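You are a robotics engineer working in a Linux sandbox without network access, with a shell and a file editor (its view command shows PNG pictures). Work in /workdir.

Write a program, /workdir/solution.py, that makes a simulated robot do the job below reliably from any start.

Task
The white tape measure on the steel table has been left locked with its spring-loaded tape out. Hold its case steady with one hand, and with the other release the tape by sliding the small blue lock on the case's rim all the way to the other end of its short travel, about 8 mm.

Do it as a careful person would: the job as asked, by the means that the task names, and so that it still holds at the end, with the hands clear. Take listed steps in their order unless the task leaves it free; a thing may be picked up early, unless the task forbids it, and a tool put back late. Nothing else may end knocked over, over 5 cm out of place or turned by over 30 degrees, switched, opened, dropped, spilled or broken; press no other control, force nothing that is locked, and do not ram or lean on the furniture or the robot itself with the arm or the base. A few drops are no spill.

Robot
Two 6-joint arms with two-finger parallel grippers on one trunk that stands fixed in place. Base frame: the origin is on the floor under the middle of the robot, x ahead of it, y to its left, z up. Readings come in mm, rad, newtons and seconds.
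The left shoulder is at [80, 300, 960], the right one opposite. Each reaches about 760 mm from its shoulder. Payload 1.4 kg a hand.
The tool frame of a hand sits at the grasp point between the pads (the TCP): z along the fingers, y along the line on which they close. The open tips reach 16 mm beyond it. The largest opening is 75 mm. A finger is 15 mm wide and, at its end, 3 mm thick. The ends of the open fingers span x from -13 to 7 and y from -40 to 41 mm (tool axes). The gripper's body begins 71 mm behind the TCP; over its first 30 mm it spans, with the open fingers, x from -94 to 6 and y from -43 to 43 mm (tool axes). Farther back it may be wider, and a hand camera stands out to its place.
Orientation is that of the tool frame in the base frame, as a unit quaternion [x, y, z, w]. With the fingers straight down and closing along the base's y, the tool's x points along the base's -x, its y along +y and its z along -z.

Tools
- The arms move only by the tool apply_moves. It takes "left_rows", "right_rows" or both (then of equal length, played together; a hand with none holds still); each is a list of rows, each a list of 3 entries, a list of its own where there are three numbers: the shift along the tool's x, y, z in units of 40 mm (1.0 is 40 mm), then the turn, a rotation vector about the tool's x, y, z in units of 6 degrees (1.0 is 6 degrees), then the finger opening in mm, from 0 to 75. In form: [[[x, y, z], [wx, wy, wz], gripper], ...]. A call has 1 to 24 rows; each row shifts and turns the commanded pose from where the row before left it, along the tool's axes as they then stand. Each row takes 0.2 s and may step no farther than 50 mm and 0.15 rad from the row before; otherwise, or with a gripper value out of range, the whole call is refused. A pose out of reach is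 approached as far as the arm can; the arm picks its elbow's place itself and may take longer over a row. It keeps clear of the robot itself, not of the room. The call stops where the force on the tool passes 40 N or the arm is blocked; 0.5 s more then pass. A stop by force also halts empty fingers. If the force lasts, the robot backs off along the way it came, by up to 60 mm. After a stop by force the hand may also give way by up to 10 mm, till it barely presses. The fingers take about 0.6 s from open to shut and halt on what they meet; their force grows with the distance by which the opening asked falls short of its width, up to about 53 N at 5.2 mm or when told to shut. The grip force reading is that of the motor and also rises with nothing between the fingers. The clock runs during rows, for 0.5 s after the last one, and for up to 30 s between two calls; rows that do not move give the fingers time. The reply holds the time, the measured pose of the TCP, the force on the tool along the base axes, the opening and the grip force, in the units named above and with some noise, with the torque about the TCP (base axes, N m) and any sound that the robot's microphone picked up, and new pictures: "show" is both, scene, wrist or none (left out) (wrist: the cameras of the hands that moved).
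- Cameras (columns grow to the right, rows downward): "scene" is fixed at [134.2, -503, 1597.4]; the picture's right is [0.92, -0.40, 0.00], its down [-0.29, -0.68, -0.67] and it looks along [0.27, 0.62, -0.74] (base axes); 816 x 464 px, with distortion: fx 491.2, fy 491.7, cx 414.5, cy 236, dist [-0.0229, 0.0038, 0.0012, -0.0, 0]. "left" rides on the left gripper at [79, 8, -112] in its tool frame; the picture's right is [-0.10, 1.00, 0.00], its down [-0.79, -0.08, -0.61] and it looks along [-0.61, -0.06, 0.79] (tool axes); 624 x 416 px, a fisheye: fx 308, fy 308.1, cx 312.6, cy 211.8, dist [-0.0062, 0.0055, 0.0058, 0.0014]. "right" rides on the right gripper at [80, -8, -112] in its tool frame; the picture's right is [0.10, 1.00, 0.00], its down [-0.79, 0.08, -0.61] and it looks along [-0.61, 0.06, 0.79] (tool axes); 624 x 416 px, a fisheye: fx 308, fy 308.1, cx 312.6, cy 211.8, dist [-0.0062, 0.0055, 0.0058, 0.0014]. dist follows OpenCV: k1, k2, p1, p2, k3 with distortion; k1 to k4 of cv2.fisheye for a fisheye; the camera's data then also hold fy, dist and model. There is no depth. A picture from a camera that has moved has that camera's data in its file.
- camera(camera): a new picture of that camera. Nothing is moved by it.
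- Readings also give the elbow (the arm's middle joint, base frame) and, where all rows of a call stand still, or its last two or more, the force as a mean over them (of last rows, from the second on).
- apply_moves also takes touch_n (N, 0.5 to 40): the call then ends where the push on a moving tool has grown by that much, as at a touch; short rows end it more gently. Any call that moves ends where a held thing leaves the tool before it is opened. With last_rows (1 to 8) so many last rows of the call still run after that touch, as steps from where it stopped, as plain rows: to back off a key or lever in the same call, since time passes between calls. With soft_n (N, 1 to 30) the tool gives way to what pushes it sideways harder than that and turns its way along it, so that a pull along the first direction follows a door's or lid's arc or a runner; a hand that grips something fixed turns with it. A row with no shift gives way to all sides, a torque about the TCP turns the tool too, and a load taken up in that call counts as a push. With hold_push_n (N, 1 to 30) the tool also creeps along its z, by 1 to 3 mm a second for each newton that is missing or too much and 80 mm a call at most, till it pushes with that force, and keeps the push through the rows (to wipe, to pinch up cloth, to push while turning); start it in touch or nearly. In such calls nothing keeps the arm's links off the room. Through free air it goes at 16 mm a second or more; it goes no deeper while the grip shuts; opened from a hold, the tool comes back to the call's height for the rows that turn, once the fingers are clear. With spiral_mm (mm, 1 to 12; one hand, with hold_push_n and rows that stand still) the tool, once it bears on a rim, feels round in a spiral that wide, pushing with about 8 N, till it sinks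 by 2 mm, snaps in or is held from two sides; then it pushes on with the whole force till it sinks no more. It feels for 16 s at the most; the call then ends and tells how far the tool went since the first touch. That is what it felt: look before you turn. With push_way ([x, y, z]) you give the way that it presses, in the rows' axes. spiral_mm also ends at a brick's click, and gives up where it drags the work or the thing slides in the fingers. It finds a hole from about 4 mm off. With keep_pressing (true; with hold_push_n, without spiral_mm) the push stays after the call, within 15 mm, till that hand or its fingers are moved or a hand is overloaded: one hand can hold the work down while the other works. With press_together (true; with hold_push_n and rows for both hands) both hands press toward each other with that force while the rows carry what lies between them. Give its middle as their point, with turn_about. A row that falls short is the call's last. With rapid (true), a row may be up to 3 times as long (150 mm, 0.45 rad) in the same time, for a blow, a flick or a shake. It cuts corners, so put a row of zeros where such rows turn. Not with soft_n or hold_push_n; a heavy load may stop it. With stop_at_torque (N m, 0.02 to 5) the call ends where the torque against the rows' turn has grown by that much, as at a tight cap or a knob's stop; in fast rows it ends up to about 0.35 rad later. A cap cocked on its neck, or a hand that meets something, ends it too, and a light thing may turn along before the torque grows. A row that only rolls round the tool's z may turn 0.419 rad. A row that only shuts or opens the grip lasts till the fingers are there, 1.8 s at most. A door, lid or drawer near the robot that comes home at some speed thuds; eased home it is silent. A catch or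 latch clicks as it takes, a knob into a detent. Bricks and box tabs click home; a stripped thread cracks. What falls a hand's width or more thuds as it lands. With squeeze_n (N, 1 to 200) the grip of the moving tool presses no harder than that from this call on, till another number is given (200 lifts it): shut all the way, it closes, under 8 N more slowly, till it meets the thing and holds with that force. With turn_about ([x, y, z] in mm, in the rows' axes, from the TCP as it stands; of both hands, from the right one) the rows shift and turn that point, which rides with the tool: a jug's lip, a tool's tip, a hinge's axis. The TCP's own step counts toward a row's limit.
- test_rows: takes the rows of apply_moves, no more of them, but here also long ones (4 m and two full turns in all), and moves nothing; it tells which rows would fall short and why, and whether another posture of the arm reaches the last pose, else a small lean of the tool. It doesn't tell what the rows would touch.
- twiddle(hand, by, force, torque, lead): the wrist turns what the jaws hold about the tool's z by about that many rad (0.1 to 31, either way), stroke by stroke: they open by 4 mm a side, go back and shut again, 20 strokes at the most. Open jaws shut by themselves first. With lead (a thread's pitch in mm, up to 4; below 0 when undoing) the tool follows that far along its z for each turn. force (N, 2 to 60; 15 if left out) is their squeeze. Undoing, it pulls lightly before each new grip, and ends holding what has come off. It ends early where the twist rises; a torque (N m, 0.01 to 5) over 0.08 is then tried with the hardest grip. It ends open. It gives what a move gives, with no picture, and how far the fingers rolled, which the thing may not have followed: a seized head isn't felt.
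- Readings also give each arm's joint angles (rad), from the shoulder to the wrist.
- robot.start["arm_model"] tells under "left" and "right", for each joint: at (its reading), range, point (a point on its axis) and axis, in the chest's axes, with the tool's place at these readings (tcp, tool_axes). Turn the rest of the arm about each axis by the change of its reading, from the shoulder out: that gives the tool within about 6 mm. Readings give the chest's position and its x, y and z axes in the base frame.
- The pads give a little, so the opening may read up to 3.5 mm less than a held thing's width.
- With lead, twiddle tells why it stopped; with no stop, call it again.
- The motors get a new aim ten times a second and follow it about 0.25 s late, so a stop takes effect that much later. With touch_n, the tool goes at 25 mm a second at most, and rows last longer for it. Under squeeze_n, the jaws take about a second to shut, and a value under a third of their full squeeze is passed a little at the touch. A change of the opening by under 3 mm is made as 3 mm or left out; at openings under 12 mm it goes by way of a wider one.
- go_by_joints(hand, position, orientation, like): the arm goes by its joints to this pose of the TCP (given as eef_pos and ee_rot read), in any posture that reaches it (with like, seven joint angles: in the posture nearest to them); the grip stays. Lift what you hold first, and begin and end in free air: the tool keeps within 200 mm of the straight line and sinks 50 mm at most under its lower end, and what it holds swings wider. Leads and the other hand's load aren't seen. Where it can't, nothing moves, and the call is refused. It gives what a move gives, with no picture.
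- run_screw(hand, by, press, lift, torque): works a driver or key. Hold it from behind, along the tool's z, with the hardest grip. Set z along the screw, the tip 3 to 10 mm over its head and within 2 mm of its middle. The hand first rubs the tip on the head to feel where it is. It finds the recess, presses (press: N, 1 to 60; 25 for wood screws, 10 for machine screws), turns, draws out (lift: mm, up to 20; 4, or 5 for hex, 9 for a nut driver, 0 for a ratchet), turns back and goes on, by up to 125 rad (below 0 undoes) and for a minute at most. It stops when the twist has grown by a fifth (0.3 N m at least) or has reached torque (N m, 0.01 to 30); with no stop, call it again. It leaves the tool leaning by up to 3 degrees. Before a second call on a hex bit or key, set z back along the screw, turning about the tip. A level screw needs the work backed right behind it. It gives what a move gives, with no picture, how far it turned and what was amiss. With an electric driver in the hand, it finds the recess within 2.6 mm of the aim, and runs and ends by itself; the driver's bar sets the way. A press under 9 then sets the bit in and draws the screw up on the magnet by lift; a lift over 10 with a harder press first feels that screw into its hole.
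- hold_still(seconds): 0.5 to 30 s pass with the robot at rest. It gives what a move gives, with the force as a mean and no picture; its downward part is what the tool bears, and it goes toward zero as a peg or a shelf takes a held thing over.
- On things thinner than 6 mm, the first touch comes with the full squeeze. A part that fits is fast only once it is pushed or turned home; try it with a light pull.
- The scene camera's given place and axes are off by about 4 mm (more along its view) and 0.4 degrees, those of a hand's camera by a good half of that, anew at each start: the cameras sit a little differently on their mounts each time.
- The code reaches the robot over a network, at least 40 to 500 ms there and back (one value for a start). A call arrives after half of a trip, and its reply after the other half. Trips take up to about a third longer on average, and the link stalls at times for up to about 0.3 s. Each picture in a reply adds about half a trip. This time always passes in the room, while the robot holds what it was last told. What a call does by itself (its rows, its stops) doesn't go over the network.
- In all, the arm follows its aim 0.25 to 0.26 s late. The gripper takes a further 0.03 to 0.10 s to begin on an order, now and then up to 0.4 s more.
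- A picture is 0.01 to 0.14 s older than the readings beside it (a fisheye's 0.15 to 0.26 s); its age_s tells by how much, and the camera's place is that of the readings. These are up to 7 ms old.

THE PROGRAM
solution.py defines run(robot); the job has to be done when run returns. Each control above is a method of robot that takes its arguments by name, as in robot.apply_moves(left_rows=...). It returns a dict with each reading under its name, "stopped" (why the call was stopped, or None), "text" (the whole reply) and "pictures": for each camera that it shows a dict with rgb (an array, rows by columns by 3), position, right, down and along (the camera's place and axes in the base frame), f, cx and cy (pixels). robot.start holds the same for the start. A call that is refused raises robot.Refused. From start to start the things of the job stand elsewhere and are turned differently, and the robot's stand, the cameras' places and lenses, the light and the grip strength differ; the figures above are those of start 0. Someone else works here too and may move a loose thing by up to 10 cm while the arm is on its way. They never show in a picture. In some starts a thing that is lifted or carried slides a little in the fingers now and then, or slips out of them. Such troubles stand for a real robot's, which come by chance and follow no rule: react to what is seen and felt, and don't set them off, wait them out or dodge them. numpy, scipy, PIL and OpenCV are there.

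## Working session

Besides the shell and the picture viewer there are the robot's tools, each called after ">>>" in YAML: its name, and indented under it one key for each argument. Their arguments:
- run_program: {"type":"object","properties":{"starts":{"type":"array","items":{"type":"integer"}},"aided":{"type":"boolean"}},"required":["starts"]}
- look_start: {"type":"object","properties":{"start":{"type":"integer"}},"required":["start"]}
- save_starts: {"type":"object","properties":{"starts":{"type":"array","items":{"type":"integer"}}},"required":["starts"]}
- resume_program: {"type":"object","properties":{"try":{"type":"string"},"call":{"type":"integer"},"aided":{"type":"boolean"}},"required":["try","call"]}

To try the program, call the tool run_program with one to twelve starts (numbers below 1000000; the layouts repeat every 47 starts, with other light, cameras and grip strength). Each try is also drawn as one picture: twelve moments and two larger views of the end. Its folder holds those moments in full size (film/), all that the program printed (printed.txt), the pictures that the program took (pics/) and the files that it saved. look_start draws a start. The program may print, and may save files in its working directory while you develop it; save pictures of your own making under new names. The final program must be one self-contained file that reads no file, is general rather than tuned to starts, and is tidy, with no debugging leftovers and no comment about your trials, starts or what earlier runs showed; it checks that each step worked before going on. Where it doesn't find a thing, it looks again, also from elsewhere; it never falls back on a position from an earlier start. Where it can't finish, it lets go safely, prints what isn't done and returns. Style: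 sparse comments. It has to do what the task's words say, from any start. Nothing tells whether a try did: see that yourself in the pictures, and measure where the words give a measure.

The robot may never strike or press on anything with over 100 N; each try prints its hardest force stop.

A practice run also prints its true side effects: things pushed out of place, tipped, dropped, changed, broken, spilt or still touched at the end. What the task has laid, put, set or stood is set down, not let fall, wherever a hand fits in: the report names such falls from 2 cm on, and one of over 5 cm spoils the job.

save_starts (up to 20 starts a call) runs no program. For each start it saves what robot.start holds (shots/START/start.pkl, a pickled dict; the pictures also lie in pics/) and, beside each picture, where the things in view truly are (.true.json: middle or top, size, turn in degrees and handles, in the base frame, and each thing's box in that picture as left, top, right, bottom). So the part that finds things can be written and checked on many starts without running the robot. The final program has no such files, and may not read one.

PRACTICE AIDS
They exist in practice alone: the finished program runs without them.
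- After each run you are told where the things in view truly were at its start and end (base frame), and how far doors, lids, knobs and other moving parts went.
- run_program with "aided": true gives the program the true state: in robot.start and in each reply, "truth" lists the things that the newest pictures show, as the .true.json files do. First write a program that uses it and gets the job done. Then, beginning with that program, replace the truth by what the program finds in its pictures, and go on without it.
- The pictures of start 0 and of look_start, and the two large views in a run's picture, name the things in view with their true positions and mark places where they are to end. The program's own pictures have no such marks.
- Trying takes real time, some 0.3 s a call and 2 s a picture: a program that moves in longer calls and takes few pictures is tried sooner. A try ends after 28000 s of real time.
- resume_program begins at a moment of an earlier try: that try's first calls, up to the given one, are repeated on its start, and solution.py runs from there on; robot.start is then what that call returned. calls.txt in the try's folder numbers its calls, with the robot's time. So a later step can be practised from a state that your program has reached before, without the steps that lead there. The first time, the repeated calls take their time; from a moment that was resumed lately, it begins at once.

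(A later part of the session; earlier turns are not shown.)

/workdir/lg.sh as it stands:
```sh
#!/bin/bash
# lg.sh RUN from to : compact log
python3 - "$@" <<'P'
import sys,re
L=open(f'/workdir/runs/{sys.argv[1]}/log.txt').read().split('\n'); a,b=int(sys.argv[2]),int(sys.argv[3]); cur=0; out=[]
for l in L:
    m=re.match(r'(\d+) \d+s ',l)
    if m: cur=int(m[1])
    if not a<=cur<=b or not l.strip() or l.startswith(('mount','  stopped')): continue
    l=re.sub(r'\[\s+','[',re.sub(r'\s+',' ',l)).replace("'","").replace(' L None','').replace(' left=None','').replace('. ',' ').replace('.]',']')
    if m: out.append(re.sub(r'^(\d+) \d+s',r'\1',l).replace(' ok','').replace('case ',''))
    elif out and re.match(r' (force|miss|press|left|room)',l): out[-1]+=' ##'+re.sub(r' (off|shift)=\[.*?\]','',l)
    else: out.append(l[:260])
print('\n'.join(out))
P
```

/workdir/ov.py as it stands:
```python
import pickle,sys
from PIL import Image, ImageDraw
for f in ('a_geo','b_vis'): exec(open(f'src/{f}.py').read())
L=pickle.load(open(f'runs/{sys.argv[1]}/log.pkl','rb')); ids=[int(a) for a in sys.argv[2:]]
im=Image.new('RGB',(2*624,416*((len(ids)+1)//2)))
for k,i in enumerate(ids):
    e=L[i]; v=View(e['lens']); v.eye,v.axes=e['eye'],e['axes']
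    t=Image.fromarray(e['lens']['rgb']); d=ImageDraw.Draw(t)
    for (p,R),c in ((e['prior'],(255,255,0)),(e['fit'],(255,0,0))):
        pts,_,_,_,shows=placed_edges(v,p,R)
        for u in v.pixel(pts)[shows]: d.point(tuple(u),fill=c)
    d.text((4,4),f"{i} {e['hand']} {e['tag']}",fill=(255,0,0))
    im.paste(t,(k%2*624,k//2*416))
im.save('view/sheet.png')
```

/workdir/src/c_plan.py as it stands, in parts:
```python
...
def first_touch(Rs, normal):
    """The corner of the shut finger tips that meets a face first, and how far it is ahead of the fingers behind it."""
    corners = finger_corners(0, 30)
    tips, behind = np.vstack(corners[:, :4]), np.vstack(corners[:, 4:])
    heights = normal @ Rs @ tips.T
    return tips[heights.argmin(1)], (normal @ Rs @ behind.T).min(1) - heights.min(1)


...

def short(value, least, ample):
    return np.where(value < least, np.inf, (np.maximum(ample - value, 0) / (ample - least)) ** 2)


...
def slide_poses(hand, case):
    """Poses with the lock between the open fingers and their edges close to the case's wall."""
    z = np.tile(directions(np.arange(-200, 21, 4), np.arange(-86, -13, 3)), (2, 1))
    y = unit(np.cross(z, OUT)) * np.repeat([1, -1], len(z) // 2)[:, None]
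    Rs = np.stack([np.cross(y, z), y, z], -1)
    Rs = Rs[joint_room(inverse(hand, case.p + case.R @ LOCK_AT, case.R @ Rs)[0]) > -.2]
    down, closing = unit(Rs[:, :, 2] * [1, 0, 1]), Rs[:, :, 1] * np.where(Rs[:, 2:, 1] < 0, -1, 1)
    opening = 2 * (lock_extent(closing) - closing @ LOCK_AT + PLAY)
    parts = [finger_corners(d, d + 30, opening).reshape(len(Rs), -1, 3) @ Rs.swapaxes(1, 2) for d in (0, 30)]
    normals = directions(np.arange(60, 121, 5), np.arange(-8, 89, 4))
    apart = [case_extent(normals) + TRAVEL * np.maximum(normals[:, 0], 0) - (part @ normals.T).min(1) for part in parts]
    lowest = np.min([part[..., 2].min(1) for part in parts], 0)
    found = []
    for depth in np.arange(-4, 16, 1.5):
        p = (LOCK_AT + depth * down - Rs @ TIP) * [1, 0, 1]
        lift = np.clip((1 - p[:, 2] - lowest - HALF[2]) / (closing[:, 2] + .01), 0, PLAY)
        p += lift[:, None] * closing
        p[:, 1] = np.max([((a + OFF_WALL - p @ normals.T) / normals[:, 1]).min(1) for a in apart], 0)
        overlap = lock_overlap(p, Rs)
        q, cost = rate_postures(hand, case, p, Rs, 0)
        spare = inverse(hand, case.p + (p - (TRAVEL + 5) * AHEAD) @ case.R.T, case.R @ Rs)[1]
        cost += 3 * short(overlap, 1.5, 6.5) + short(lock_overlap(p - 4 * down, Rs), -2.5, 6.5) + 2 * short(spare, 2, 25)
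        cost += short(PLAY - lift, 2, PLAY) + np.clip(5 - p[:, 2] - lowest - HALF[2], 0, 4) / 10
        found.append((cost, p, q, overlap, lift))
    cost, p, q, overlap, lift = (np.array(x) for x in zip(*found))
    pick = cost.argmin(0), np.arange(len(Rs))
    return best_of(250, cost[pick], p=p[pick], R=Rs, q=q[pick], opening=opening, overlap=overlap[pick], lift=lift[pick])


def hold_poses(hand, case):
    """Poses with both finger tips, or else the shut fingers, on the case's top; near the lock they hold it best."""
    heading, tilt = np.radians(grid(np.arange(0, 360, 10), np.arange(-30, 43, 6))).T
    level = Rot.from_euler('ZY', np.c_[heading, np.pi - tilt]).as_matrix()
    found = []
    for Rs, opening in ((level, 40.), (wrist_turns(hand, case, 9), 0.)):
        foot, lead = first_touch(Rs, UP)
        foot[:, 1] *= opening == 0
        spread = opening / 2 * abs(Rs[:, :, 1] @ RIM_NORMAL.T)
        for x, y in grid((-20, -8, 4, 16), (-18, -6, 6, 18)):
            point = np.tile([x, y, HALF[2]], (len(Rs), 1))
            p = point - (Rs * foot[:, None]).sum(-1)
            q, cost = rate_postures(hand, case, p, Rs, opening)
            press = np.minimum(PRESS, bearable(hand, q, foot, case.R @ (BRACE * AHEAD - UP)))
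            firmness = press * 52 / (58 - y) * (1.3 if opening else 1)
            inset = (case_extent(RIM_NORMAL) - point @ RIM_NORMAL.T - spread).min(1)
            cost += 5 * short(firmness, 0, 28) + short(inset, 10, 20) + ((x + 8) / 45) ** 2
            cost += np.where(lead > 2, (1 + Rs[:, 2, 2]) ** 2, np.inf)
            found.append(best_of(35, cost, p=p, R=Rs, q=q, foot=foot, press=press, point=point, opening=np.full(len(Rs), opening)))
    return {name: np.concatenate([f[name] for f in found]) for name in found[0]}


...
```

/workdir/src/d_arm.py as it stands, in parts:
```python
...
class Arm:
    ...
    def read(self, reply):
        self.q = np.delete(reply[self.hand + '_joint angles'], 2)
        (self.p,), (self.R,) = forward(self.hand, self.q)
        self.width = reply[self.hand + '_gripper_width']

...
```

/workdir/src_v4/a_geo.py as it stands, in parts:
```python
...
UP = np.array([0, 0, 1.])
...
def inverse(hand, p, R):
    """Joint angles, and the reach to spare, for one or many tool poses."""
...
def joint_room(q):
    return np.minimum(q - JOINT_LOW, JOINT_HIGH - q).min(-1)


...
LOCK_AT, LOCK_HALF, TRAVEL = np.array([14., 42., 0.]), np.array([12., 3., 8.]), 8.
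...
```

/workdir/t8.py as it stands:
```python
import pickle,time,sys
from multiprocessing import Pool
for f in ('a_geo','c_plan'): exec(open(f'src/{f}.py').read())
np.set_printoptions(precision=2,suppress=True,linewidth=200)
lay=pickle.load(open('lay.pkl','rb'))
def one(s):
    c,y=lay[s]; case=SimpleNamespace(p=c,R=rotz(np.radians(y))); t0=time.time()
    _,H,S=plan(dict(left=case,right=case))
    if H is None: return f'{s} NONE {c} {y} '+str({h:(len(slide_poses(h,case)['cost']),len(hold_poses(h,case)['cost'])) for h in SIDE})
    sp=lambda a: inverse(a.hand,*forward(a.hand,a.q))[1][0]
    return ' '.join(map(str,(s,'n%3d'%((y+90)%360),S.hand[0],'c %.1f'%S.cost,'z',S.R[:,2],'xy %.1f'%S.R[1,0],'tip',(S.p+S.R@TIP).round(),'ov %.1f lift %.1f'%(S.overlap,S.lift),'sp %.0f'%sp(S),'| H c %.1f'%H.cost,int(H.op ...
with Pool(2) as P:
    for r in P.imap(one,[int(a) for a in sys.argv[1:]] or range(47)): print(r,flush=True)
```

```bash
cd /workdir && sed -i "s/for f in ('a_geo','c_plan')/for f in ('a_geo','b_vis','c_plan')/" t8.py && time OMP_NUM_THREADS=1 python3 t8.py
```

```text
0 n210 l c 1.4 z [-0.16 -0.62 -0.77] xy 0.8 tip [14. 45. -2.] ov 5.1 lift 0.0 sp 197 | H c 1.9 0 [-20.  18.] tilt 59 sp 33 N 12 room 19
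1 n356 r c 2.7 z [-0.88  0.19 -0.44] xy -1.0 tip [15. 49.  0.] ov 4.5 lift 0.0 sp 22 | H c 2.1 0 [-20.  18.] tilt 45 sp 32 N 8 room 28
2 n 27 l c 2.9 z [ 0.68  0.   -0.73] xy -1.0 tip [21. 46. -4.] ov 5.7 lift 2.5 sp 13 | H c 2.4 0 [-8. -6.] tilt 39 sp 40 N 11 room 34
3 n308 r c 0.2 z [-0.42 -0.06 -0.91] xy -1.0 tip [11. 46. -6.] ov 5.7 lift 0.0 sp 38 | H c 0.9 0 [-8.  6.] tilt 43 sp 37 N 17 room 31
4 n269 r c 1.5 z [-0.15 -0.45 -0.88] xy -0.9 tip [13. 46. -3.] ov 4.5 lift 0.0 sp 59 | H c 1.2 0 [ 4. 18.] tilt 48 sp 37 N 13 room 21
5 n301 r c 4.4 z [-0.91  0.13 -0.39] xy -1.0 tip [16. 49.  1.] ov 4.6 lift 0.0 sp 19 | H c 1.9 0 [-8.  6.] tilt 48 sp 29 N 12 room 30
6 n 96 l c 2.7 z [ 0.4  -0.51 -0.77] xy -0.9 tip [16. 45. -3.] ov 4.2 lift 0.0 sp 34 | H c 1.3 0 [-8. 18.] tilt 47 sp 44 N 12 room 22
7 NONE [621. 186. 885.] -67.0 {'left': (0, 730), 'right': (0, 372)}
8 n302 r c 0.0 z [-0.32 -0.02 -0.95] xy -1.0 tip [12. 46. -6.] ov 6.0 lift 0.0 sp 44 | H c 1.5 0 [-8.  6.] tilt 48 sp 32 N 14 room 32
9 n345 r c 3.0 z [-0.9   0.19 -0.39] xy -1.0 tip [16. 49.  1.] ov 4.8 lift 0.0 sp 25 | H c 1.6 0 [-20.  18.] tilt 48 sp 25 N 11 room 29
10 n285 r c 0.7 z [-0.55 -0.08 -0.83] xy -1.0 tip [10. 46. -5.] ov 5.7 lift 0.0 sp 34 | H c 2.6 0 [-8.  6.] tilt 61 sp 30 N 11 room 34
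11 n227 l c 0.8 z [-0.79 -0.   -0.62] xy -1.0 tip [11. 46. -2.] ov 6.2 lift 0.0 sp 170 | H c 0.7 0 [-20.  18.] tilt 46 sp 45 N 16 room 22
12 n221 l c 0.3 z [-0.47 -0.03 -0.88] xy -1.0 tip [12. 46. -4.] ov 5.9 lift 0.0 sp 169 | H c 0.8 0 [-20.  18.] tilt 46 sp 34 N 15 room 11
13 n155 l c 1.4 z [-0.16 -0.62 -0.77] xy 0.8 tip [14. 45. -2.] ov 5.1 lift 0.0 sp 154 | H c 1.1 0 [-20.  18.] tilt 47 sp 59 N 13 room 24
14 n351 r c 0.3 z [-0.47 -0.   -0.88] xy -1.0 tip [11. 46. -6.] ov 6.2 lift 0.0 sp 30 | H c 0.6 0 [-20.  18.] tilt 41 sp 40 N 15 room 22
15 n149 l c 1.4 z [-0.16 -0.62 -0.77] xy 0.8 tip [14. 45. -2.] ov 5.1 lift 0.0 sp 113 | H c 0.7 0 [-20. -18.] tilt 25 sp 49 N 26 room 25
16 n209 r c 1.4 z [ 0.07 -0.64 -0.77] xy 0.8 tip [14. 44. -0.] ov 5.3 lift 0.0 sp 33 | H c 3.0 0 [ 16. -18.] tilt 48 sp 34 N 13 room 32
17 n295 r c 0.1 z [-0.31 -0.09 -0.95] xy -1.0 tip [12. 46. -6.] ov 5.6 lift 0.0 sp 42 | H c 2.0 0 [-8.  6.] tilt 54 sp 39 N 12 room 32
18 n217 l c 4.2 z [-0.48 -0.53 -0.69] xy 0.8 tip [10. 48. -3.] ov 2.5 lift 1.6 sp 211 | H c 3.7 0 [-20.  18.] tilt 63 sp 18 N 6 room 5
19 n304 r c 0.0 z [-0.33 -0.   -0.95] xy -1.0 tip [12. 46. -6.] ov 6.2 lift 0.0 sp 59 | H c 2.0 0 [-8.  6.] tilt 54 sp 36 N 12 room 31
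20 n189 l c 1.4 z [-0.16 -0.62 -0.77] xy 0.8 tip [14. 45. -2.] ov 5.1 lift 0.0 sp 120 | H c 3.3 0 [-20.  18.] tilt 63 sp 27 N 7 room 20
21 n309 r c 0.1 z [-0.42 -0.   -0.91] xy -1.0 tip [11. 46. -6.] ov 6.2 lift 0.0 sp 49 | H c 0.9 0 [-20.   6.] tilt 43 sp 38 N 17 room 32
22 n291 r c 0.1 z [-0.31 -0.09 -0.95] xy -1.0 tip [12. 46. -6.] ov 5.6 lift 0.0 sp 44 | H c 0.9 0 [-8.  6.] tilt 43 sp 31 N 17 room 28
23 n130 l c 1.4 z [-0.16 -0.62 -0.77] xy 0.8 tip [14. 45. -2.] ov 5.1 lift 0.0 sp 39 | H c 2.3 0 [-20.  18.] tilt 45 sp 32 N 8 room 21
24 n285 r c 1.2 z [-0.79 -0.   -0.62] xy -1.0 tip [11. 46. -2.] ov 6.2 lift 0.0 sp 40 | H c 1.4 40 [4. 6.] tilt 30 sp 27 N 13 room 24
25 n128 l c 1.3 z [-0.07 -0.64 -0.77] xy 0.8 tip [14. 44. -0.] ov 5.3 lift 0.0 sp 124 | H c 1.3 0 [-20.  18.] tilt 47 sp 33 N 12 room 23
26 n156 l c 1.4 z [-0.16 -0.62 -0.77] xy 0.8 tip [14. 45. -2.] ov 5.1 lift 0.0 sp 60 | H c 1.3 0 [-20.  18.] tilt 47 sp 31 N 12 room 24
27 n 41 l c 0.7 z [ 0.47  0.   -0.88] xy -1.0 tip [16. 46. -4.] ov 6.2 lift 0.0 sp 20 | H c 4.7 0 [  4. -18.] tilt 62 sp 28 N 5 room 37
28 n 36 l c 0.6 z [ 0.46 -0.07 -0.88] xy -1.0 tip [16. 46. -4.] ov 5.7 lift 0.0 sp 25 | H c 1.9 0 [4. 6.] tilt 39 sp 44 N 11 room 24
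29 n352 r c 2.3 z [-0.86  0.18 -0.48] xy -1.0 tip [15. 49.  0.] ov 4.2 lift 0.0 sp 31 | H c 0.3 0 [-20.  18.] tilt 34 sp 30 N 18 room 28
30 n327 r c 4.9 z [-0.88  0.25 -0.39] xy -1.0 tip [18. 50.  2.] ov 3.6 lift 0.0 sp 19 | H c 0.9 0 [-20.  18.] tilt 41 sp 37 N 13 room 31
31 n263 r c 1.3 z [ 0.16 -0.39 -0.91] xy -0.9 tip [15. 46. -3.] ov 4.6 lift 0.0 sp 47 | H c 1.8 0 [4. 6.] tilt 48 sp 32 N 13 room 30
32 n222 r c 1.4 z [ 0.16 -0.62 -0.77] xy 0.8 tip [14. 45. -2.] ov 5.1 lift 0.0 sp 41 | H c 1.8 0 [-20. -18.] tilt 28 sp 39 N 17 room 20
33 n219 l c 1.3 z [-0.85 -0.   -0.53] xy -1.0 tip [12. 46. -1.] ov 6.2 lift 0.0 sp 136 | H c 2.9 0 [-20.  18.] tilt 66 sp 33 N 8 room 21
34 n114 l c 1.5 z [ 0.16 -0.62 -0.77] xy 0.8 tip [14. 45. -2.] ov 5.1 lift 0.0 sp 26 | H c 2.5 0 [-20.  -6.] tilt 47 sp 32 N 11 room 27
35 n 39 l c 5.4 z [ 0.75  0.05 -0.66] xy -1.0 tip [20. 49. -3.] ov 2.9 lift 2.3 sp 8 | H c 2.9 0 [ -8. -18.] tilt 52 sp 50 N 11 room 38
36 n121 l c 1.4 z [ 0.07 -0.64 -0.77] xy 0.8 tip [14. 44. -0.] ov 5.3 lift 0.0 sp 33 | H c 2.6 0 [-20.  18.] tilt 55 sp 27 N 8 room 21
37 n154 l c 1.4 z [-0.16 -0.62 -0.77] xy 0.8 tip [14. 45. -2.] ov 5.1 lift 0.0 sp 108 | H c 0.9 0 [-20.  -6.] tilt 31 sp 40 N 21 room 25
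38 n179 l c 1.4 z [-0.16 -0.62 -0.77] xy 0.8 tip [14. 45. -2.] ov 5.1 lift 0.0 sp 166 | H c 0.5 0 [-20.   6.] tilt 40 sp 44 N 20 room 23
39 n126 l c 1.4 z [-0.16 -0.62 -0.77] xy 0.8 tip [14. 45. -2.] ov 5.1 lift 0.0 sp 97 | H c 2.3 0 [-20.  18.] tilt 45 sp 43 N 8 room 22
40 n 41 l c 0.3 z [ 0.41 -0.12 -0.91] xy -1.0 tip [16. 46. -5.] ov 5.3 lift 0.0 sp 43 | H c 2.0 0 [4. 6.] tilt 39 sp 34 N 11 room 27
41 n337 r c 3.9 z [-0.88  0.25 -0.39] xy -1.0 tip [18. 50.  2.] ov 3.6 lift 0.0 sp 25 | H c 2.3 0 [-20.  18.] tilt 68 sp 27 N 11 room 33
42 n226 r c 2.7 z [ 0.02 -0.64 -0.77] xy 0.8 tip [14. 44.  1.] ov 5.4 lift 0.0 sp 12 | H c 1.8 0 [ 4. -6.] tilt 43 sp 41 N 15 room 26
43 n109 l c 2.1 z [ 0.2  -0.61 -0.77] xy 0.8 tip [15. 46. -3.] ov 4.4 lift 0.0 sp 18 | H c 2.2 0 [-20. -18.] tilt 39 sp 41 N 15 room 30
44 n 33 l c 1.4 z [ 0.6  0.  -0.8] xy -1.0 tip [18. 46. -5.] ov 5.7 lift 0.0 sp 23 | H c 1.7 0 [4. 6.] tilt 39 sp 47 N 12 room 20
45 n 77 l c 1.0 z [ 0.54 -0.15 -0.83] xy -1.0 tip [18. 46. -5.] ov 5.2 lift 0.0 sp 32 | H c 2.8 0 [-8. -6.] tilt 59 sp 35 N 11 room 30
46 n187 l c 4.4 z [-0.44 -0.57 -0.69] xy 0.8 tip [10. 47. -4.] ov 3.2 lift 1.2 sp 19 | H c 1.4 0 [-20.  18.] tilt 47 sp 45 N 11 room 24
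real	1m48.141s
user	3m30.552s
sys	0m2.883s
```

```bash
cd /workdir && python3 - <<'EOF'
p='src/c_plan.py'; s=open(p).read()
s=s.replace("""def short(value""","""def within_joints(hand, case, Rs):
    return Rs[joint_room(inverse(hand, case.p, case.R @ Rs)[0]) > -.25]


def short(value""")
s=s.replace("""    Rs = np.stack([np.cross(y, z), y, z], -1)
    Rs = Rs[joint_room(inverse(hand, case.p + case.R @ LOCK_AT, case.R @ Rs)[0]) > -.2]
""","""    Rs = within_joints(hand, case, np.stack([np.cross(y, z), y, z], -1))
""")
s=s.replace("""        foot, lead = first_touch(Rs, UP)
        foot[:, 1] *= opening == 0
""","""        Rs = within_joints(hand, case, Rs[first_touch(Rs, UP)[1] > 2])
        foot = first_touch(Rs, UP)[0] * [1, opening == 0, 1]
""")
s=s.replace("""            cost += 5 * short(firmness, 0, 28) + short(inset, 10, 20) + ((x + 8) / 45) ** 2
            cost += np.where(lead > 2, (1 + Rs[:, 2, 2]) ** 2, np.inf)
""","""            cost += 5 * short(firmness, 0, 28) + short(inset, 10, 20) + ((x + 8) / 45) ** 2 + (1 + Rs[:, 2, 2]) ** 2
""")
open(p,'w').write(s)
EOF
time OMP_NUM_THREADS=1 python3 t8.py 0 5 15 18 24 46 && ./mk.sh
```

```text
0 n210 l c 1.4 z [-0.16 -0.62 -0.77] xy 0.8 tip [14. 45. -2.] ov 5.1 lift 0.0 sp 197 | H c 1.9 0 [-20.  18.] tilt 59 sp 33 N 12 room 19
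5 n301 r c 4.4 z [-0.91  0.13 -0.39] xy -1.0 tip [16. 49.  1.] ov 4.6 lift 0.0 sp 19 | H c 1.9 0 [-8.  6.] tilt 48 sp 29 N 12 room 30
15 n149 l c 1.4 z [-0.16 -0.62 -0.77] xy 0.8 tip [14. 45. -2.] ov 5.1 lift 0.0 sp 113 | H c 0.7 0 [-20. -18.] tilt 25 sp 49 N 26 room 25
18 n217 l c 4.2 z [-0.48 -0.53 -0.69] xy 0.8 tip [10. 48. -3.] ov 2.5 lift 1.6 sp 211 | H c 3.7 0 [-20.  18.] tilt 63 sp 18 N 6 room 5
24 n285 r c 1.2 z [-0.79 -0.   -0.62] xy -1.0 tip [11. 46. -2.] ov 6.2 lift 0.0 sp 40 | H c 1.4 40 [4. 6.] tilt 30 sp 27 N 13 room 24
46 n187 l c 4.4 z [-0.44 -0.57 -0.69] xy 0.8 tip [10. 47. -4.] ov 3.2 lift 1.2 sp 19 | H c 1.4 0 [-20.  18.] tilt 47 sp 45 N 11 room 24
real	0m13.018s
user	0m23.632s
sys	0m1.138s
```

>>> run_program:
  starts: [47,48,49,50,51,53,55,56,57,58,59,46]
  aided: true

```text
start 47: the program ran to its end; ended at 173 s after 150 calls; force stops 0; side effects: none; picture: runs/025_start47/film.png
truly, at the start (base frame, mm): second tape measure middle [493.0, 166.0, 885.0], turned 120.0 degrees; second tape lock slider middle [450.0, 157.0, 885.0], slid to 8.0 (shut 0.0, open 8.0); second tape hook middle [467.0, 281.0, 885.0], slid to 90.5 (shut 0.0, open 275.0); second fourth tape length middle [498.0, 222.0, 885.0], slid to 35.5 (shut 0.0, open 220.0)
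truly, at the end (base frame, mm): second tape measure middle [493.0, 164.0, 885.0], turned 121.0 degrees; second tape lock slider middle [454.0, 148.0, 885.0], slid to 0.0 (shut 0.0, open 8.0)
truly, parts that move: second tape lock slider slides from 0 (shut) to 8 (open) mm: 8 at the start, -0 to 8 on the way, 0 at the end; second tape hook slides from 0 (shut) to 275 (open) mm: 90.5 at the start, -0 to 90.5 on the way, -0 at the end; second fourth tape length slides from 0 (shut) to 220 (open) mm: 35.5 at the start, -0 to 35.5 on the way, -0 at the end
N12 looks 16 miss [-1.1, -0.9, -0.6] w26/26: 8>4.2 8>7.1 8>7.7 !the tape measure isn't where it was. L=0.0 The lock is at the other end and the tape is released.

start 48: the program ran to its end; ended at 388 s after 271 calls; force stops 0; side effects: none; picture: runs/025_start48/film.png
truly, at the start (base frame, mm): second tape measure middle [561.0, -106.0, 885.0], turned -94.0 degrees; second tape lock slider middle [602.0, -123.0, 885.0], slid to 8.0 (shut 0.0, open 8.0); second tape hook middle [519.0, -216.0, 885.0], slid to 90.5 (shut 0.0, open 275.0); second fourth tape length middle [526.0, -150.0, 885.0], slid to 35.5 (shut 0.0, open 220.0)
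truly, at the end (base frame, mm): second tape measure middle [561.0, -106.0, 885.0], turned -93.0 degrees; second tape hook middle [526.0, -126.0, 885.0], slid to -0.0 (shut 0.0, open 275.0)
truly, parts that move: second tape lock slider slides from 0 (shut) to 8 (open) mm: 8 at the start, 0 to 8 on the way, 0 at the end; second tape hook slides from 0 (shut) to 275 (open) mm: 90.5 at the start, -0 to 90.5 on the way, -0 at the end; second fourth tape length slides from 0 (shut) to 220 (open) mm: 35.5 at the start, -0 to 35.5 on the way, -0 at the end; second third tape length slides from 0 (shut) to 165 (open) mm: -0 at the start, -0 to -0 on the way, -0 at the end; second first tape length slides from 0 (shut) to 55 (open) mm: -0 at the start, -0 to -0 on the way, -0 at the end
!the right hand doesn't settle where it should. L=None L=7.75 !the lock is 8 mm short of its stop. N8 looks 37 miss [-0.1, 0.4, -1.6] w26/26: 4>1.5 4>1.5 5>2.0 6>2.6 7>5.4 7>8.0 7>8.2 8>8.3 L=-1.0 The lock is at the other end and the tape is released.

start 49: the program ran to its end; ended at 156 s after 159 calls; force stops 0; side effects: none; picture: runs/025_start49/film.png
truly, at the start (base frame, mm): second tape measure middle [556.0, 23.0, 885.0], turned -63.0 degrees; second tape lock slider middle [600.0, 29.0, 885.0], slid to 8.0 (shut 0.0, open 8.0); second tape hook middle [576.0, -93.0, 885.0], slid to 90.5 (shut 0.0, open 275.0); second fourth tape length middle [548.0, -33.0, 885.0], slid to 35.5 (shut 0.0, open 220.0); second first tape length middle [532.0, -2.0, 885.0], slid to -0.0 (shut 0.0, open 55.0)
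truly, at the end (base frame, mm): second tape measure middle [556.0, 23.0, 885.0], turned -63.0 degrees; second tape lock slider middle [596.0, 37.0, 885.0], slid to 0.0 (shut 0.0, open 8.0); second tape hook middle [536.0, -12.0, 885.0], slid to -0.0 (shut 0.0, open 275.0)
truly, parts that move: second tape lock slider slides from 0 (shut) to 8 (open) mm: 8 at the start, -0 to 8 on the way, 0 at the end; second tape hook slides from 0 (shut) to 275 (open) mm: 90.5 at the start, -0 to 90.5 on the way, -0 at the end; second fourth tape length slides from 0 (shut) to 220 (open) mm: 35.5 at the start, -0 to 35.5 on the way, -0 at the end; second first tape length slides from 0 (shut) to 55 (open) mm: -0 at the start, -0 to -0 on the way, -0 at the end
N12 looks 18 miss [1.3, 0.6, -3.0] w29/28: 5>2.6 5>2.7 6>5.1 6>7.0 6>8.2 6>8.3 7>8.2 L=0.75 The lock is at the other end and the tape is released.

start 50: the program ran to its end; ended at 175 s after 167 calls; force stops 0; side effects: none; picture: runs/025_start50/film.png
truly, at the start (base frame, mm): second tape measure middle [508.0, 75.0, 885.0], turned -142.0 degrees; second tape lock slider middle [523.0, 33.0, 885.0], slid to 8.0 (shut 0.0, open 8.0); second first tape length middle [479.0, 94.0, 885.0], slid to -0.0 (shut 0.0, open 55.0); second fourth tape length middle [451.0, 72.0, 885.0], slid to 35.5 (shut 0.0, open 220.0); second tape hook middle [398.0, 32.0, 885.0], slid to 90.5 (shut 0.0, open 275.0)
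truly, at the end (base frame, mm): second tape measure middle [508.0, 75.0, 885.0], turned -142.0 degrees; second tape lock slider middle [529.0, 38.0, 885.0], slid to 0.0 (shut 0.0, open 8.0); second tape hook middle [469.0, 88.0, 885.0], slid to -0.0 (shut 0.0, open 275.0)
truly, parts that move: second tape lock slider slides from 0 (shut) to 8 (open) mm: 8 at the start, -0 to 8 on the way, 0 at the end; second first tape length slides from 0 (shut) to 55 (open) mm: -0 at the start, -0 to -0 on the way, -0 at the end; second fourth tape length slides from 0 (shut) to 220 (open) mm: 35.5 at the start, -0 to 35.5 on the way, -0 at the end; second tape hook slides from 0 (shut) to 275 (open) mm: 90.5 at the start, -0 to 90.5 on the way, -0 at the end
N18 looks 19 miss [-0.4, 0.2, -0.3] w28/28: 4>1.8 4>2.0 5>3.1 5>3.3 6>4.8 6>6.3 6>8.0 6>8.0 7>8.0 L=0.0 The lock is at the other end and the tape is released.

start 51: the program ran to its end; ended at 175 s after 156 calls; force stops 0; side effects: none; picture: runs/025_start51/film.png
truly, at the start (base frame, mm): second tape measure middle [547.0, 43.0, 885.0], turned 179.0 degrees; second tape lock slider middle [533.0, 1.0, 885.0], slid to 8.0 (shut 0.0, open 8.0); second tape hook middle [435.0, 79.0, 885.0], slid to 90.5 (shut 0.0, open 275.0); second fourth tape length middle [501.0, 76.0, 885.0], slid to 35.5 (shut 0.0, open 220.0); second first tape length middle [536.0, 76.0, 885.0], slid to -0.0 (shut 0.0, open 55.0)
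truly, at the end (base frame, mm): second tape measure middle [547.0, 43.0, 885.0], turned 180.0 degrees; second tape lock slider middle [541.0, 1.0, 885.0], slid to 0.0 (shut 0.0, open 8.0); second tape hook middle [525.0, 78.0, 885.0], slid to -0.0 (shut 0.0, open 275.0)
truly, parts that move: second tape lock slider slides from 0 (shut) to 8 (open) mm: 8 at the start, -0 to 8 on the way, 0 at the end; second tape hook slides from 0 (shut) to 275 (open) mm: 90.5 at the start, -0 to 90.5 on the way, -0 at the end; second fourth tape length slides from 0 (shut) to 220 (open) mm: 35.5 at the start, -0 to 35.5 on the way, -0 at the end; second first tape length slides from 0 (shut) to 55 (open) mm: -0 at the start, -0 to -0 on the way, -0 at the end
N15 looks 20 miss [-0.7, -0.2, -1.2] w25/26: 5>2.0 5>2.1 6>6.0 6>7.9 6>8.0 7>7.8 L=0.0 The lock is at the other end and the tape is released.

start 53: the program ran to its end; ended at 331 s after 289 calls; force stops 0; side effects: none; picture: runs/025_start53/film.png
truly, at the start (base frame, mm): second tape measure middle [627.0, -58.0, 885.0], turned 6.0 degrees; second tape lock slider middle [637.0, -15.0, 885.0], slid to 8.0 (shut 0.0, open 8.0); second fourth tape length middle [677.0, -85.0, 885.0], slid to 35.5 (shut 0.0, open 220.0); second tape hook middle [743.0, -81.0, 885.0], slid to 90.5 (shut 0.0, open 275.0)
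truly, at the end (base frame, mm): second tape measure middle [635.0, -62.0, 885.0], turned -1.0 degrees; second tape lock slider middle [642.0, -21.0, 885.0], slid to 0.0 (shut 0.0, open 8.0); second tape hook middle [656.0, -97.0, 885.0], slid to -0.0 (shut 0.0, open 275.0)
truly, parts that move: second tape lock slider slides from 0 (shut) to 8 (open) mm: 8 at the start, -0 to 8 on the way, 0 at the end; second fourth tape length slides from 0 (shut) to 220 (open) mm: 35.5 at the start, -0 to 35.5 on the way, -0 at the end; second tape hook slides from 0 (shut) to 275 (open) mm: 90.5 at the start, -0 to 90.5 on the way, -0 at the end
N9 looks 17 miss [0.6, -0.2, 0.2] w28/28: 5>1.2 5>1.3 6>1.4 7>2.9 7>3.5 8>8.1 8>8.0 9>7.9 !the left arm was held up: stopped in row 8 (left hand): the held thing left the tool; the commanded p N12 looks 47 miss [-5.2, -0.8, -4.0] w29/28: 6>1.5 6>1.6 7>1.5 8>1.5 !the left arm was held up: stopped in row 2 (left hand): the arm was blocked; the commanded pose is no L=-0.5 The lock is at the other end and the tape is released.

start 55: the program ran to its end; ended at 343 s after 212 calls; force stops 0; side effects: none; picture: runs/025_start55/film.png
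truly, at the start (base frame, mm): second tape measure middle [518.0, 9.0, 885.0], turned -148.0 degrees; second tape lock slider middle [528.0, -34.0, 885.0], slid to 8.0 (shut 0.0, open 8.0); second tape hook middle [404.0, -21.0, 885.0], slid to 90.5 (shut 0.0, open 275.0); second first tape length middle [491.0, 31.0, 885.0], slid to -0.0 (shut 0.0, open 55.0); second fourth tape length middle [461.0, 12.0, 885.0], slid to 35.5 (shut 0.0, open 220.0)
truly, at the end (base frame, mm): second tape measure middle [518.0, 9.0, 885.0], turned -148.0 degrees; second tape lock slider middle [528.0, -34.0, 885.0], slid to 8.0 (shut 0.0, open 8.0); second tape hook middle [405.0, -21.0, 885.0], slid to 89.3 (shut 0.0, open 275.0); second fourth tape length middle [462.0, 13.0, 885.0], slid to 34.3 (shut 0.0, open 220.0)
truly, parts that move: second tape lock slider slides from 0 (shut) to 8 (open) mm: 8 at the start, 8 to 8 on the way, 8 at the end; second tape hook slides from 0 (shut) to 275 (open) mm: 90.5 at the start, 89.3 to 90.5 on the way, 89.3 at the end; second first tape length slides from 0 (shut) to 55 (open) mm: -0 at the start, -0 to -0 on the way, -0 at the end; second fourth tape length slides from 0 (shut) to 220 (open) mm: 35.5 at the start, 34.3 to 35.5 on the way, 34.3 at the end
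N15 looks 17 miss [-1.8, -4.3, -0.7] w1/26: !the lock isn't between the fingers. L=None L=None !the lock can't be seen. !the tape measure isn't where it was. L=None L=None !the lock can't be seen. Not done: the lock isn't known to be at the other end.

start 56: the program ran to its end; ended at 328 s after 274 calls; force stops 0; side effects: none; picture: runs/025_start56/film.png
truly, at the start (base frame, mm): second tape measure middle [609.0, 33.0, 885.0], turned -105.0 degrees; second tape lock slider middle [646.0, 8.0, 885.0], slid to 8.0 (shut 0.0, open 8.0); second tape hook middle [546.0, -67.0, 885.0], slid to 90.5 (shut 0.0, open 275.0); second fourth tape length middle [565.0, -3.0, 885.0], slid to 35.5 (shut 0.0, open 220.0)
truly, at the end (base frame, mm): second tape measure middle [596.0, 59.0, 885.0], turned -102.0 degrees; second tape lock slider middle [636.0, 44.0, 885.0], slid to 0.0 (shut 0.0, open 8.0); second third tape length middle [562.0, 54.0, 885.0], slid to -0.0 (shut 0.0, open 165.0); second tape hook middle [558.0, 44.0, 885.0], slid to -0.0 (shut 0.0, open 275.0); second first tape length middle [562.0, 54.0, 885.0], slid to -0.0 (shut 0.0, open 55.0)
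truly, parts that move: second tape lock slider slides from 0 (shut) to 8 (open) mm: 8 at the start, -0 to 8 on the way, 0 at the end; second tape hook slides from 0 (shut) to 275 (open) mm: 90.5 at the start, -0 to 90.5 on the way, -0 at the end; second fourth tape length slides from 0 (shut) to 220 (open) mm: 35.5 at the start, -0 to 35.5 on the way, -0 at the end; second third tape length slides from 0 (shut) to 165 (open) mm: -0 at the start, -0 to -0 on the way, -0 at the end; second first tape length slides from 0 (shut) to 55 (open) mm: -0 at the start, -0 to -0 on the way, -0 at the end
N9 looks 20 miss [-1.0, 0.4, -2.3] w22/25: 6>0.8 7>2.2 7>3.2 7>3.2 8>7.1 8>7.8 9>8.1 L=None L=None !the lock can't be seen. !the tape measure isn't where it was. Not done: the lock isn't known to be at the other end.

start 57: the program ran to its end; ended at 179 s after 161 calls; force stops 0; side effects: none; picture: runs/025_start57/film.png
truly, at the start (base frame, mm): second tape measure middle [610.0, 63.0, 885.0], turned -165.0 degrees; second tape lock slider middle [607.0, 19.0, 885.0], slid to 8.0 (shut 0.0, open 8.0); second tape hook middle [492.0, 68.0, 885.0], slid to 90.5 (shut 0.0, open 275.0); second fourth tape length middle [557.0, 82.0, 885.0], slid to 35.5 (shut 0.0, open 220.0)
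truly, at the end (base frame, mm): second tape measure middle [610.0, 63.0, 885.0], turned -165.0 degrees; second tape lock slider middle [616.0, 21.0, 885.0], slid to 0.0 (shut 0.0, open 8.0); second tape hook middle [580.0, 91.0, 885.0], slid to -0.0 (shut 0.0, open 275.0)
truly, parts that move: second tape lock slider slides from 0 (shut) to 8 (open) mm: 8 at the start, -0 to 8 on the way, 0 at the end; second tape hook slides from 0 (shut) to 275 (open) mm: 90.5 at the start, -0 to 90.5 on the way, -0 at the end; second fourth tape length slides from 0 (shut) to 220 (open) mm: 35.5 at the start, -0 to 35.5 on the way, -0 at the end; second first tape length slides from 0 (shut) to 55 (open) mm: -0 at the start, -0 to -0 on the way, -0 at the end
N12 looks 17 miss [-0.4, 0.3, -0.7] w29/28: 7>1.1 8>4.0 8>4.5 9>7.9 9>8.2 10>8.1 L=0.25 The lock is at the other end and the tape is released.

start 58: the program ran to its end; ended at 192 s after 170 calls; force stops 0; side effects: none; picture: runs/025_start58/film.png
truly, at the start (base frame, mm): second tape measure middle [523.0, -38.0, 885.0], turned 137.0 degrees; second tape lock slider middle [484.0, -59.0, 885.0], slid to 8.0 (shut 0.0, open 8.0); second tape hook middle [464.0, 64.0, 885.0], slid to 90.5 (shut 0.0, open 275.0); second fourth tape length middle [511.0, 17.0, 885.0], slid to 35.5 (shut 0.0, open 220.0)
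truly, at the end (base frame, mm): second tape measure middle [523.0, -38.0, 885.0], turned 137.0 degrees; second tape lock slider middle [490.0, -65.0, 885.0], slid to 0.0 (shut 0.0, open 8.0); second tape hook middle [530.0, 2.0, 885.0], slid to -0.0 (shut 0.0, open 275.0)
truly, parts that move: second tape lock slider slides from 0 (shut) to 8 (open) mm: 8 at the start, -0 to 8 on the way, 0 at the end; second tape hook slides from 0 (shut) to 275 (open) mm: 90.5 at the start, -0 to 90.5 on the way, -0 at the end; second fourth tape length slides from 0 (shut) to 220 (open) mm: 35.5 at the start, -0 to 35.5 on the way, -0 at the end; second first tape length slides from 0 (shut) to 55 (open) mm: -0 at the start, -0 to -0 on the way, -0 at the end; second third tape length slides from 0 (shut) to 165 (open) mm: -0 at the start, -0 to -0 on the way, -0 at the end
N17 looks 17 miss [0.6, 0.4, -0.6] w26/27: 3>0.9 4>1.1 5>1.4 6>1.9 7>2.7 7>3.6 7>4.6 7>5.9 7>7.4 7>7.6 8>7.6 L=0.25 The lock is at the other end and the tape is released.

start 59: the program ran to its end; ended at 174 s after 165 calls; force stops 0; side effects: none; picture: runs/025_start59/film.png
truly, at the start (base frame, mm): second tape measure middle [494.0, 72.0, 885.0], turned 131.0 degrees; second tape lock slider middle [453.0, 55.0, 885.0], slid to 8.0 (shut 0.0, open 8.0); second tape hook middle [446.0, 179.0, 885.0], slid to 90.5 (shut 0.0, open 275.0); second fourth tape length middle [488.0, 128.0, 885.0], slid to 35.5 (shut 0.0, open 220.0)
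truly, at the end (base frame, mm): second tape measure middle [494.0, 72.0, 885.0], turned 131.0 degrees; second tape lock slider middle [458.0, 49.0, 885.0], slid to 0.0 (shut 0.0, open 8.0); second tape hook middle [505.0, 111.0, 885.0], slid to -0.0 (shut 0.0, open 275.0)
truly, parts that move: second tape lock slider slides from 0 (shut) to 8 (open) mm: 8 at the start, -0 to 8 on the way, 0 at the end; second tape hook slides from 0 (shut) to 275 (open) mm: 90.5 at the start, -0 to 90.5 on the way, -0 at the end; second fourth tape length slides from 0 (shut) to 220 (open) mm: 35.5 at the start, -0 to 35.5 on the way, -0 at the end
N16 looks 17 miss [-0.6, -0.1, -0.4] w29/28: 7>3.1 7>5.9 7>7.5 7>7.2 8>7.2 9>7.1 L=0.0 The lock is at the other end and the tape is released.

start 46: the program ran to its end; ended at 418 s after 333 calls; force stops 0; side effects: none; picture: runs/025_start46/film.png
truly, at the start (base frame, mm): second tape measure middle [651.0, -93.0, 885.0], turned 97.0 degrees; second tape lock slider middle [608.0, -84.0, 885.0], slid to 8.0 (shut 0.0, open 8.0); second fourth tape length middle [677.0, -43.0, 885.0], slid to 35.5 (shut 0.0, open 220.0); second tape hook middle [671.0, 23.0, 885.0], slid to 90.5 (shut 0.0, open 275.0)
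truly, at the end (base frame, mm): second tape measure middle [642.0, -98.0, 885.0], turned 118.0 degrees; second tape lock slider middle [603.0, -113.0, 885.0], slid to 0.0 (shut 0.0, open 8.0); second tape hook middle [662.0, -62.0, 885.0], slid to -0.0 (shut 0.0, open 275.0)
truly, parts that move: second tape lock slider slides from 0 (shut) to 8 (open) mm: 8 at the start, -0 to 8 on the way, 0 at the end; second fourth tape length slides from 0 (shut) to 220 (open) mm: 35.5 at the start, -0 to 35.5 on the way, -0 at the end; second tape hook slides from 0 (shut) to 275 (open) mm: 90.5 at the start, -0 to 90.5 on the way, -0 at the end; second third tape length slides from 0 (shut) to 165 (open) mm: -0 at the start, -0 to -0 on the way, -0 at the end; second first tape length slides from 0 (shut) to 55 (open) mm: -0 at the start, -0 to -0 on the way, -0 at the end
N9 looks 17 miss [0.1, 0.2, -2.5] w20/23: !the case slipped. L=7.25 !the lock is 7 mm short of its stop. N12 looks 44 miss [0.2, 0.7, -1.4] w27/27: 7>0.9 8>1.3 9>1.0 10>1.4 11>2.2 11>2.4 12>3.3 12>5.4 12>6.4 12>6.3 !the case slipped. L=-0.25 The lock is at the other end and the tape is released.
```

```bash
cd /workdir && ./lg.sh 025_start55 0 60 | cut -c1-230; grep mount runs/025_start55/log.txt; python3 ov.py 025_start55 12 15 16 18 19 20
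```

```text
 cost=2.8
0 l first_look 107 50 [513.5 2.8 892.7] 34.0 tilt [1.6 2.7] tip [21 52.3 97.6] F [-7 8 -4] | [518.0, 9.0] -148.0 lock 8.0
1 l first_look 104 45 [513.3 4.4 894.1] 33.8 tilt [1.6 2.9] tip [12.7 38.3 66.1] F [4 -5 1] | [518.0, 9.0] -148.0 lock 8.0
2 r first_look 126 59 [516.1 9.4 883.2] 31.5 tilt [2 -0.2] tip [-41.7 -39.6 112.7] F [1 -1 0] | [518.0, 9.0] -148.0 lock 8.0
3 r first_look 107 59 [515.1 9.6 885.7] 31.4 tilt [2.7 -0.8] tip [-18.4 25.4 87.1] F [5 -1 1] | [518.0, 9.0] -148.0 lock 8.0
 cost=1.9
 hold right {room: 25.88, cost: 0.85, p: [-13.38, -4.88, 36.46], q: [0.39, 0.78, 1.13, 0.84, 1.17, 1.37], foot: [-6.0, -3.0, 16.0], press: 17.09, point: [-8.0, -6.0, 20.0], opening: 0.0} z [0.43 0.3 -0.85] x [-0.19 0.95 0.24]
 slide left {cost: 0.91, p: [16.09, 54.82, 10.3], q: [0.35, 0.63, 1.41, 0.6, 1.01, -0.39], opening: 36.35, overlap: 5.08, lift: 0.0} z [-0.16 -0.62 -0.77] x [-0.12 0.78 -0.61]
4 r hold 101 52 [517.6 7.4 884.9] 30.9 tilt [2.3 -0.7] tip [-7.6 4.2 92.4] F [-6 1 -1] | [518.0, 9.0] -148.0 lock 8.0
5 r hold 98 52 [517.7 9.4 885.6] 31.5 tilt [2.1 -0.2] tip [-6.5 -2.6 45.9] F [7 -2 1] | [518.0, 9.0] -148.0 lock 8.0
6 r hold 83 45 [517.2 10.6 885.5] 31.4 tilt [2 -0.3] tip [-6.5 -0.9 31.5] F [-0 -1 1] | [518.0, 9.0] -148.0 lock 8.0
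7 r hold 85 45 [517.4 9.1 884.3] 31.3 tilt [2.2 0 ] tip [-7 -0.7 21.8] F [-4 1 2] | [518.0, 9.0] -148.0 lock 8.0 ## press=4.0 miss=[-0.5 -0.6 -1 ] lag=22.5
8 r hold 81 44 [516.7 8 881.8] 31.5 tilt [2.4 0.4] tip [-7.2 -0.7 21.6] F [1 1 11] | [518.0, 9.0] -148.0 lock 8.0 ## press=12.0 miss=[-0.7 -0.6 -1.1] lag=73.7
9 r hold 82 45 [515.2 8.2 880.5] 31.7 tilt [2.6 0.7] tip [-7.2 -0.7 21.5] F [-4 1 12] | [518.0, 9.0] -148.0 lock 8.0 ## press=14.6 miss=[-0.8 -0.6 -1.3] lag=90.9
10 l pinch 94 45 [512.9 4.9 893.2] 33.3 tilt [1.7 2.7] tip [12.5 38.6 69.7] F [-3 4 -2] | [518.0, 9.0] -148.0 lock 8.0
 slide left {cost: 0.9, p: [16.09, 54.82, 10.3], q: [0.35, 0.63, 1.4, 0.61, 1.0, -0.4], opening: 36.35, overlap: 5.08, lift: 0.0} z [-0.16 -0.62 -0.77] x [-0.12 0.78 -0.61] ## room=26.0
11 l pinch 91 45 [513.3 4.9 893.6] 34.4 tilt [1.3 2.3] tip [12.9 39.9 69.4] F [-4 6 -1] | [518.0, 9.0] -148.0 lock 8.0
12 l pinch 72 23 [514.4 6.9 894 ] 33.7 tilt [1.6 2.5] tip [14.4 58.1 34.3] F [2 0 1] | [518.0, 9.0] -148.0 lock 8.0 ## miss=[-2.2 -3.1 21.9]
13 l pinch 61 19 [515.9 8.6 893.9] 33.5 tilt [1.6 2.5] tip [14.2 61.3 13.2] F [-3 5 -2] | [518.0, 9.0] -148.0 lock 8.0
14 l pinch 64 17 [515.7 7.6 892.9] 33.5 tilt [1.5 2.5] tip [17.2 61.7 13.8] F [-2 3 -0] | [518.0, 9.0] -148.0 lock 8.0 ## miss=[0.7 0.5 1.4]
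15 l pinch 49 13 [515 8.5 891.7] 33.8 tilt [1.8 2.3] tip [13.1 44 -2 ] F [-3 5 -0] | [518.0, 9.0] -148.0 lock 8.0 ## miss=[-0.5 -0.8 -0.1]
16 l pinch 41 8 [516.4 12 892.4] 33.9 tilt [2.1 2.8] tip [11.8 40.5 -2.6] F [0 2 1] | [518.0, 9.0] -148.0 lock 8.0 ## miss=[-1.8 -4.3 -0.7] width=0.8 expected=26.3
Setback: the lock isnt between the fingers.
17 l withdraw 62 20 [517.5 11.2 894.6] 34.5 tilt [1.4 2.5] tip [15.2 64 12.2] F [1 -1 -2] | [518.0, 9.0] -148.0 lock 8.0

18 l check 109 59 [517.4 5.9 888.1] 35.0 tilt [0.2 3.1] tip [-0.9 64.1 92 ] F [1 1 0] | [518.0, 9.0] -148.0 lock 8.0
19 r check 134 53 [516.4 5.4 884.8] 30.9 tilt [1.4 -0.2] tip [-53.3 86.9 117.2] F [-6 -2 -2] | [518.0, 9.0] -148.0 lock 8.0
Setback: the lock cant be seen.
 cost=3.7
20 l first_look 120 50 [513.5 1 890.4] 33.3 tilt [1.7 3.6] tip [-11.1 55.9 96.5] F [-2 4 -1] | [518.0, 9.0] -148.0 lock 8.0
21 l first_look 119 48 [514.9 4.8 891.5] 33.3 tilt [1.7 3.4] tip [8.8 35.5 67.3] F [-0 0 2] | [518.0, 9.0] -148.0 lock 8.0
22 r first_look 125 59 [515.6 9.1 884 ] 31.4 tilt [2 -0.2] tip [-44.3 -39.2 114.5] F [-6 2 -3] | [518.0, 9.0] -148.0 lock 8.0
23 r first_look 106 60 [516.3 10.3 883.6] 31.6 tilt [1.6 -0.2] tip [-9.5 0.7 90.8] F [-1 -0 1] | [518.0, 9.0] -148.0 lock 8.0
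 cost=2.8
 hold right {room: 17.59, cost: 0.72, p: [-15.09, -4.66, 35.78], q: [0.4, 0.83, 1.03, 0.89, 1.18, 1.07], foot: [-6.0, -3.0, 16.0], press: 17.85, point: [-8.0, -6.0, 20.0], opening: 0.0} z [0.42 0.31 -0.85] x [-0.45 0.89 0.1 ]
 slide left {cost: 1.41, p: [11.91, 54.82, 10.3], q: [0.47, 0.46, 1.7, 0.29, 1.35, -0.48], opening: 36.35, overlap: 5.08, lift: 0.0} z [0.16 -0.62 -0.77] x [0.12 0.78 -0.61]
24 r hold 107 59 [516.5 10.3 885 ] 31.5 tilt [1.5 -0.2] tip [-7.2 0.3 86.7] F [7 -1 1] | [518.0, 9.0] -148.0 lock 8.0
25 r hold 97 54 [518.4 8.9 885.3] 31.3 tilt [1.5 -0.1] tip [-7.7 0.7 49.1] F [-6 1 -2] | [518.0, 9.0] -148.0 lock 8.0
26 r hold 77 43 [517.4 10.6 885.5] 31.4 tilt [1.5 -0.1] tip [-8.5 -0.7 28.5] F [7 -2 0] | [518.0, 9.0] -148.0 lock 8.0
27 r hold 76 41 [516.8 9.9 883.8] 31.5 tilt [1.8 0.3] tip [-8.4 -0.1 21.6] F [-4 0 3] | [518.0, 9.0] -148.0 lock 8.0 ## press=4.0 miss=[-0.1 -0.4 -0.5] lag=22.1
28 r hold 79 42 [515.8 8.8 881.7] 31.6 tilt [2.1 0.4] tip [-8.5 -0.1 21.4] F [0 0 11] | [518.0, 9.0] -148.0 lock 8.0 ## press=12.0 miss=[-0.2 -0.5 -0.7] lag=71.2
29 r hold 79 41 [514.6 8.1 880.3] 31.6 tilt [2.4 0.7] tip [-8.5 -0.2 21.2] F [-6 1 13] | [518.0, 9.0] -148.0 lock 8.0 ## press=15.3 miss=[-0.3 -0.6 -0.9] lag=91.8
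30 l pinch 112 45 [514.1 2.9 892.1] 32.8 tilt [1.7 3.4] tip [14.4 40 66.9] F [-0 0 1] | [518.0, 9.0] -148.0 lock 8.0
 slide left {cost: 1.41, p: [11.91, 54.82, 10.3], q: [0.48, 0.46, 1.69, 0.3, 1.34, -0.49], opening: 36.35, overlap: 5.08, lift: 0.0} z [0.16 -0.62 -0.77] x [0.12 0.78 -0.61] ## room=17.6
31 l pinch 105 44 [513.7 1.9 892.5] 32.8 tilt [1.6 3.4] tip [15 38.6 69.1] F [-0 2 -2] | [518.0, 9.0] -148.0 lock 8.0
32 l pinch 75 25 [514.6 5.7 892.3] 32.3 tilt [1.8 3.5] tip [8.9 55.6 35.5] F [-1 1 -1] | [518.0, 9.0] -148.0 lock 8.0 ## miss=[-2.6 -5.7 23.1]
33 l pinch 58 26 [515 6.9 892 ] 32.0 tilt [1.8 3.4] tip [10.4 61 11.8] F [-2 5 -1] | [518.0, 9.0] -148.0 lock 8.0 ## miss=[-1.1 -0.3 -0.6]
34 l pinch 46 23 [514.6 7.8 891.2] 32.1 tilt [1.9 3.3] tip [13.2 44.5 -2.3] F [-2 5 0] | [518.0, 9.0] -148.0 lock 8.0 ## miss=[-1.2 -0.4 -0.4]
35 l pinch FAIL 30 0 [508.6 17.7 891 ] 33.6 tilt [1.2 4.1] tip [14.5 42.5 -0.6] F [0 0 1] | [518.0, 9.0] -148.0 lock 8.0
Setback: the tape measure isnt where it was.
36 l withdraw 64 29 [516.6 9.9 893 ] 32.4 tilt [1.8 3.3] tip [8.8 65.4 14.7] F [2 -4 0] | [518.0, 9.0] -148.0 lock 8.0

37 l check 105 58 [516.6 6.2 887.3] 35.1 tilt [0 2.9] tip [0.1 62.8 89.3] F [-1 6 -2] | [518.0, 9.0] -148.0 lock 8.0
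38 r check 133 52 [518 4.6 884.1] 31.1 tilt [0.9 -0.2] tip [-52.9 87.7 117.4] F [-5 -2 -2] | [518.0, 9.0] -148.0 lock 8.0
Setback: the lock cant be seen.
Not done: the lock isnt known to be at the other end.
mount left [([0.7, 0.4, -0.2], 0.75), ([0.8, 0.3, -0.0], 0.96), ([0.9, 0.3, 0.1], 0.99), ([0.9, 0.3, 0.1], 1.0), ([1.0, 0.3, -0.0], 0.93), ([0.9, 0.3, 0.0], 0.97), ([0.8, 0.3, -0.0], 0.99), ([0.9, 0.3, 0.0], 0.97), ([0.9, 0.4, -0.1], 0.94), ([0.9, 0.3, 0.1], 1.0), ([0.9, 0.3, 0.1], 1.0), ([0.9, 0.3, -0.0], 0.93), ([1.1, 0.3, -0.4], 0.92), ([0.8, 0.3, -0.1], 0.96), ([0.9, 0.3, -0.0], 0.99)]
mount right [([-1.2, 0.8, 1.9], 0.99), ([-1.3, 0.8, 1.6], 0.85), ([-1.3, 0.8, 2.0], 1.0), ([-1.3, 0.8, 2.1], 0.92), ([-1.2, 0.8, 1.9], 0.99), ([-1.3, 0.8, 1.7], 0.82), ([-1.2, 0.8, 1.9], 0.99), ([-1.3, 0.8, 1.6], 0.86), ([-1.2, 0.8, 2.0], 1.0), ([-1.2, 0.8, 2.1], 1.0), ([-1.2, 0.8, 2.1], 1.0), ([4.6, 3.5, -8.1], 0.47), ([-1.2, 0.8, 1.9], 1.0)]
```

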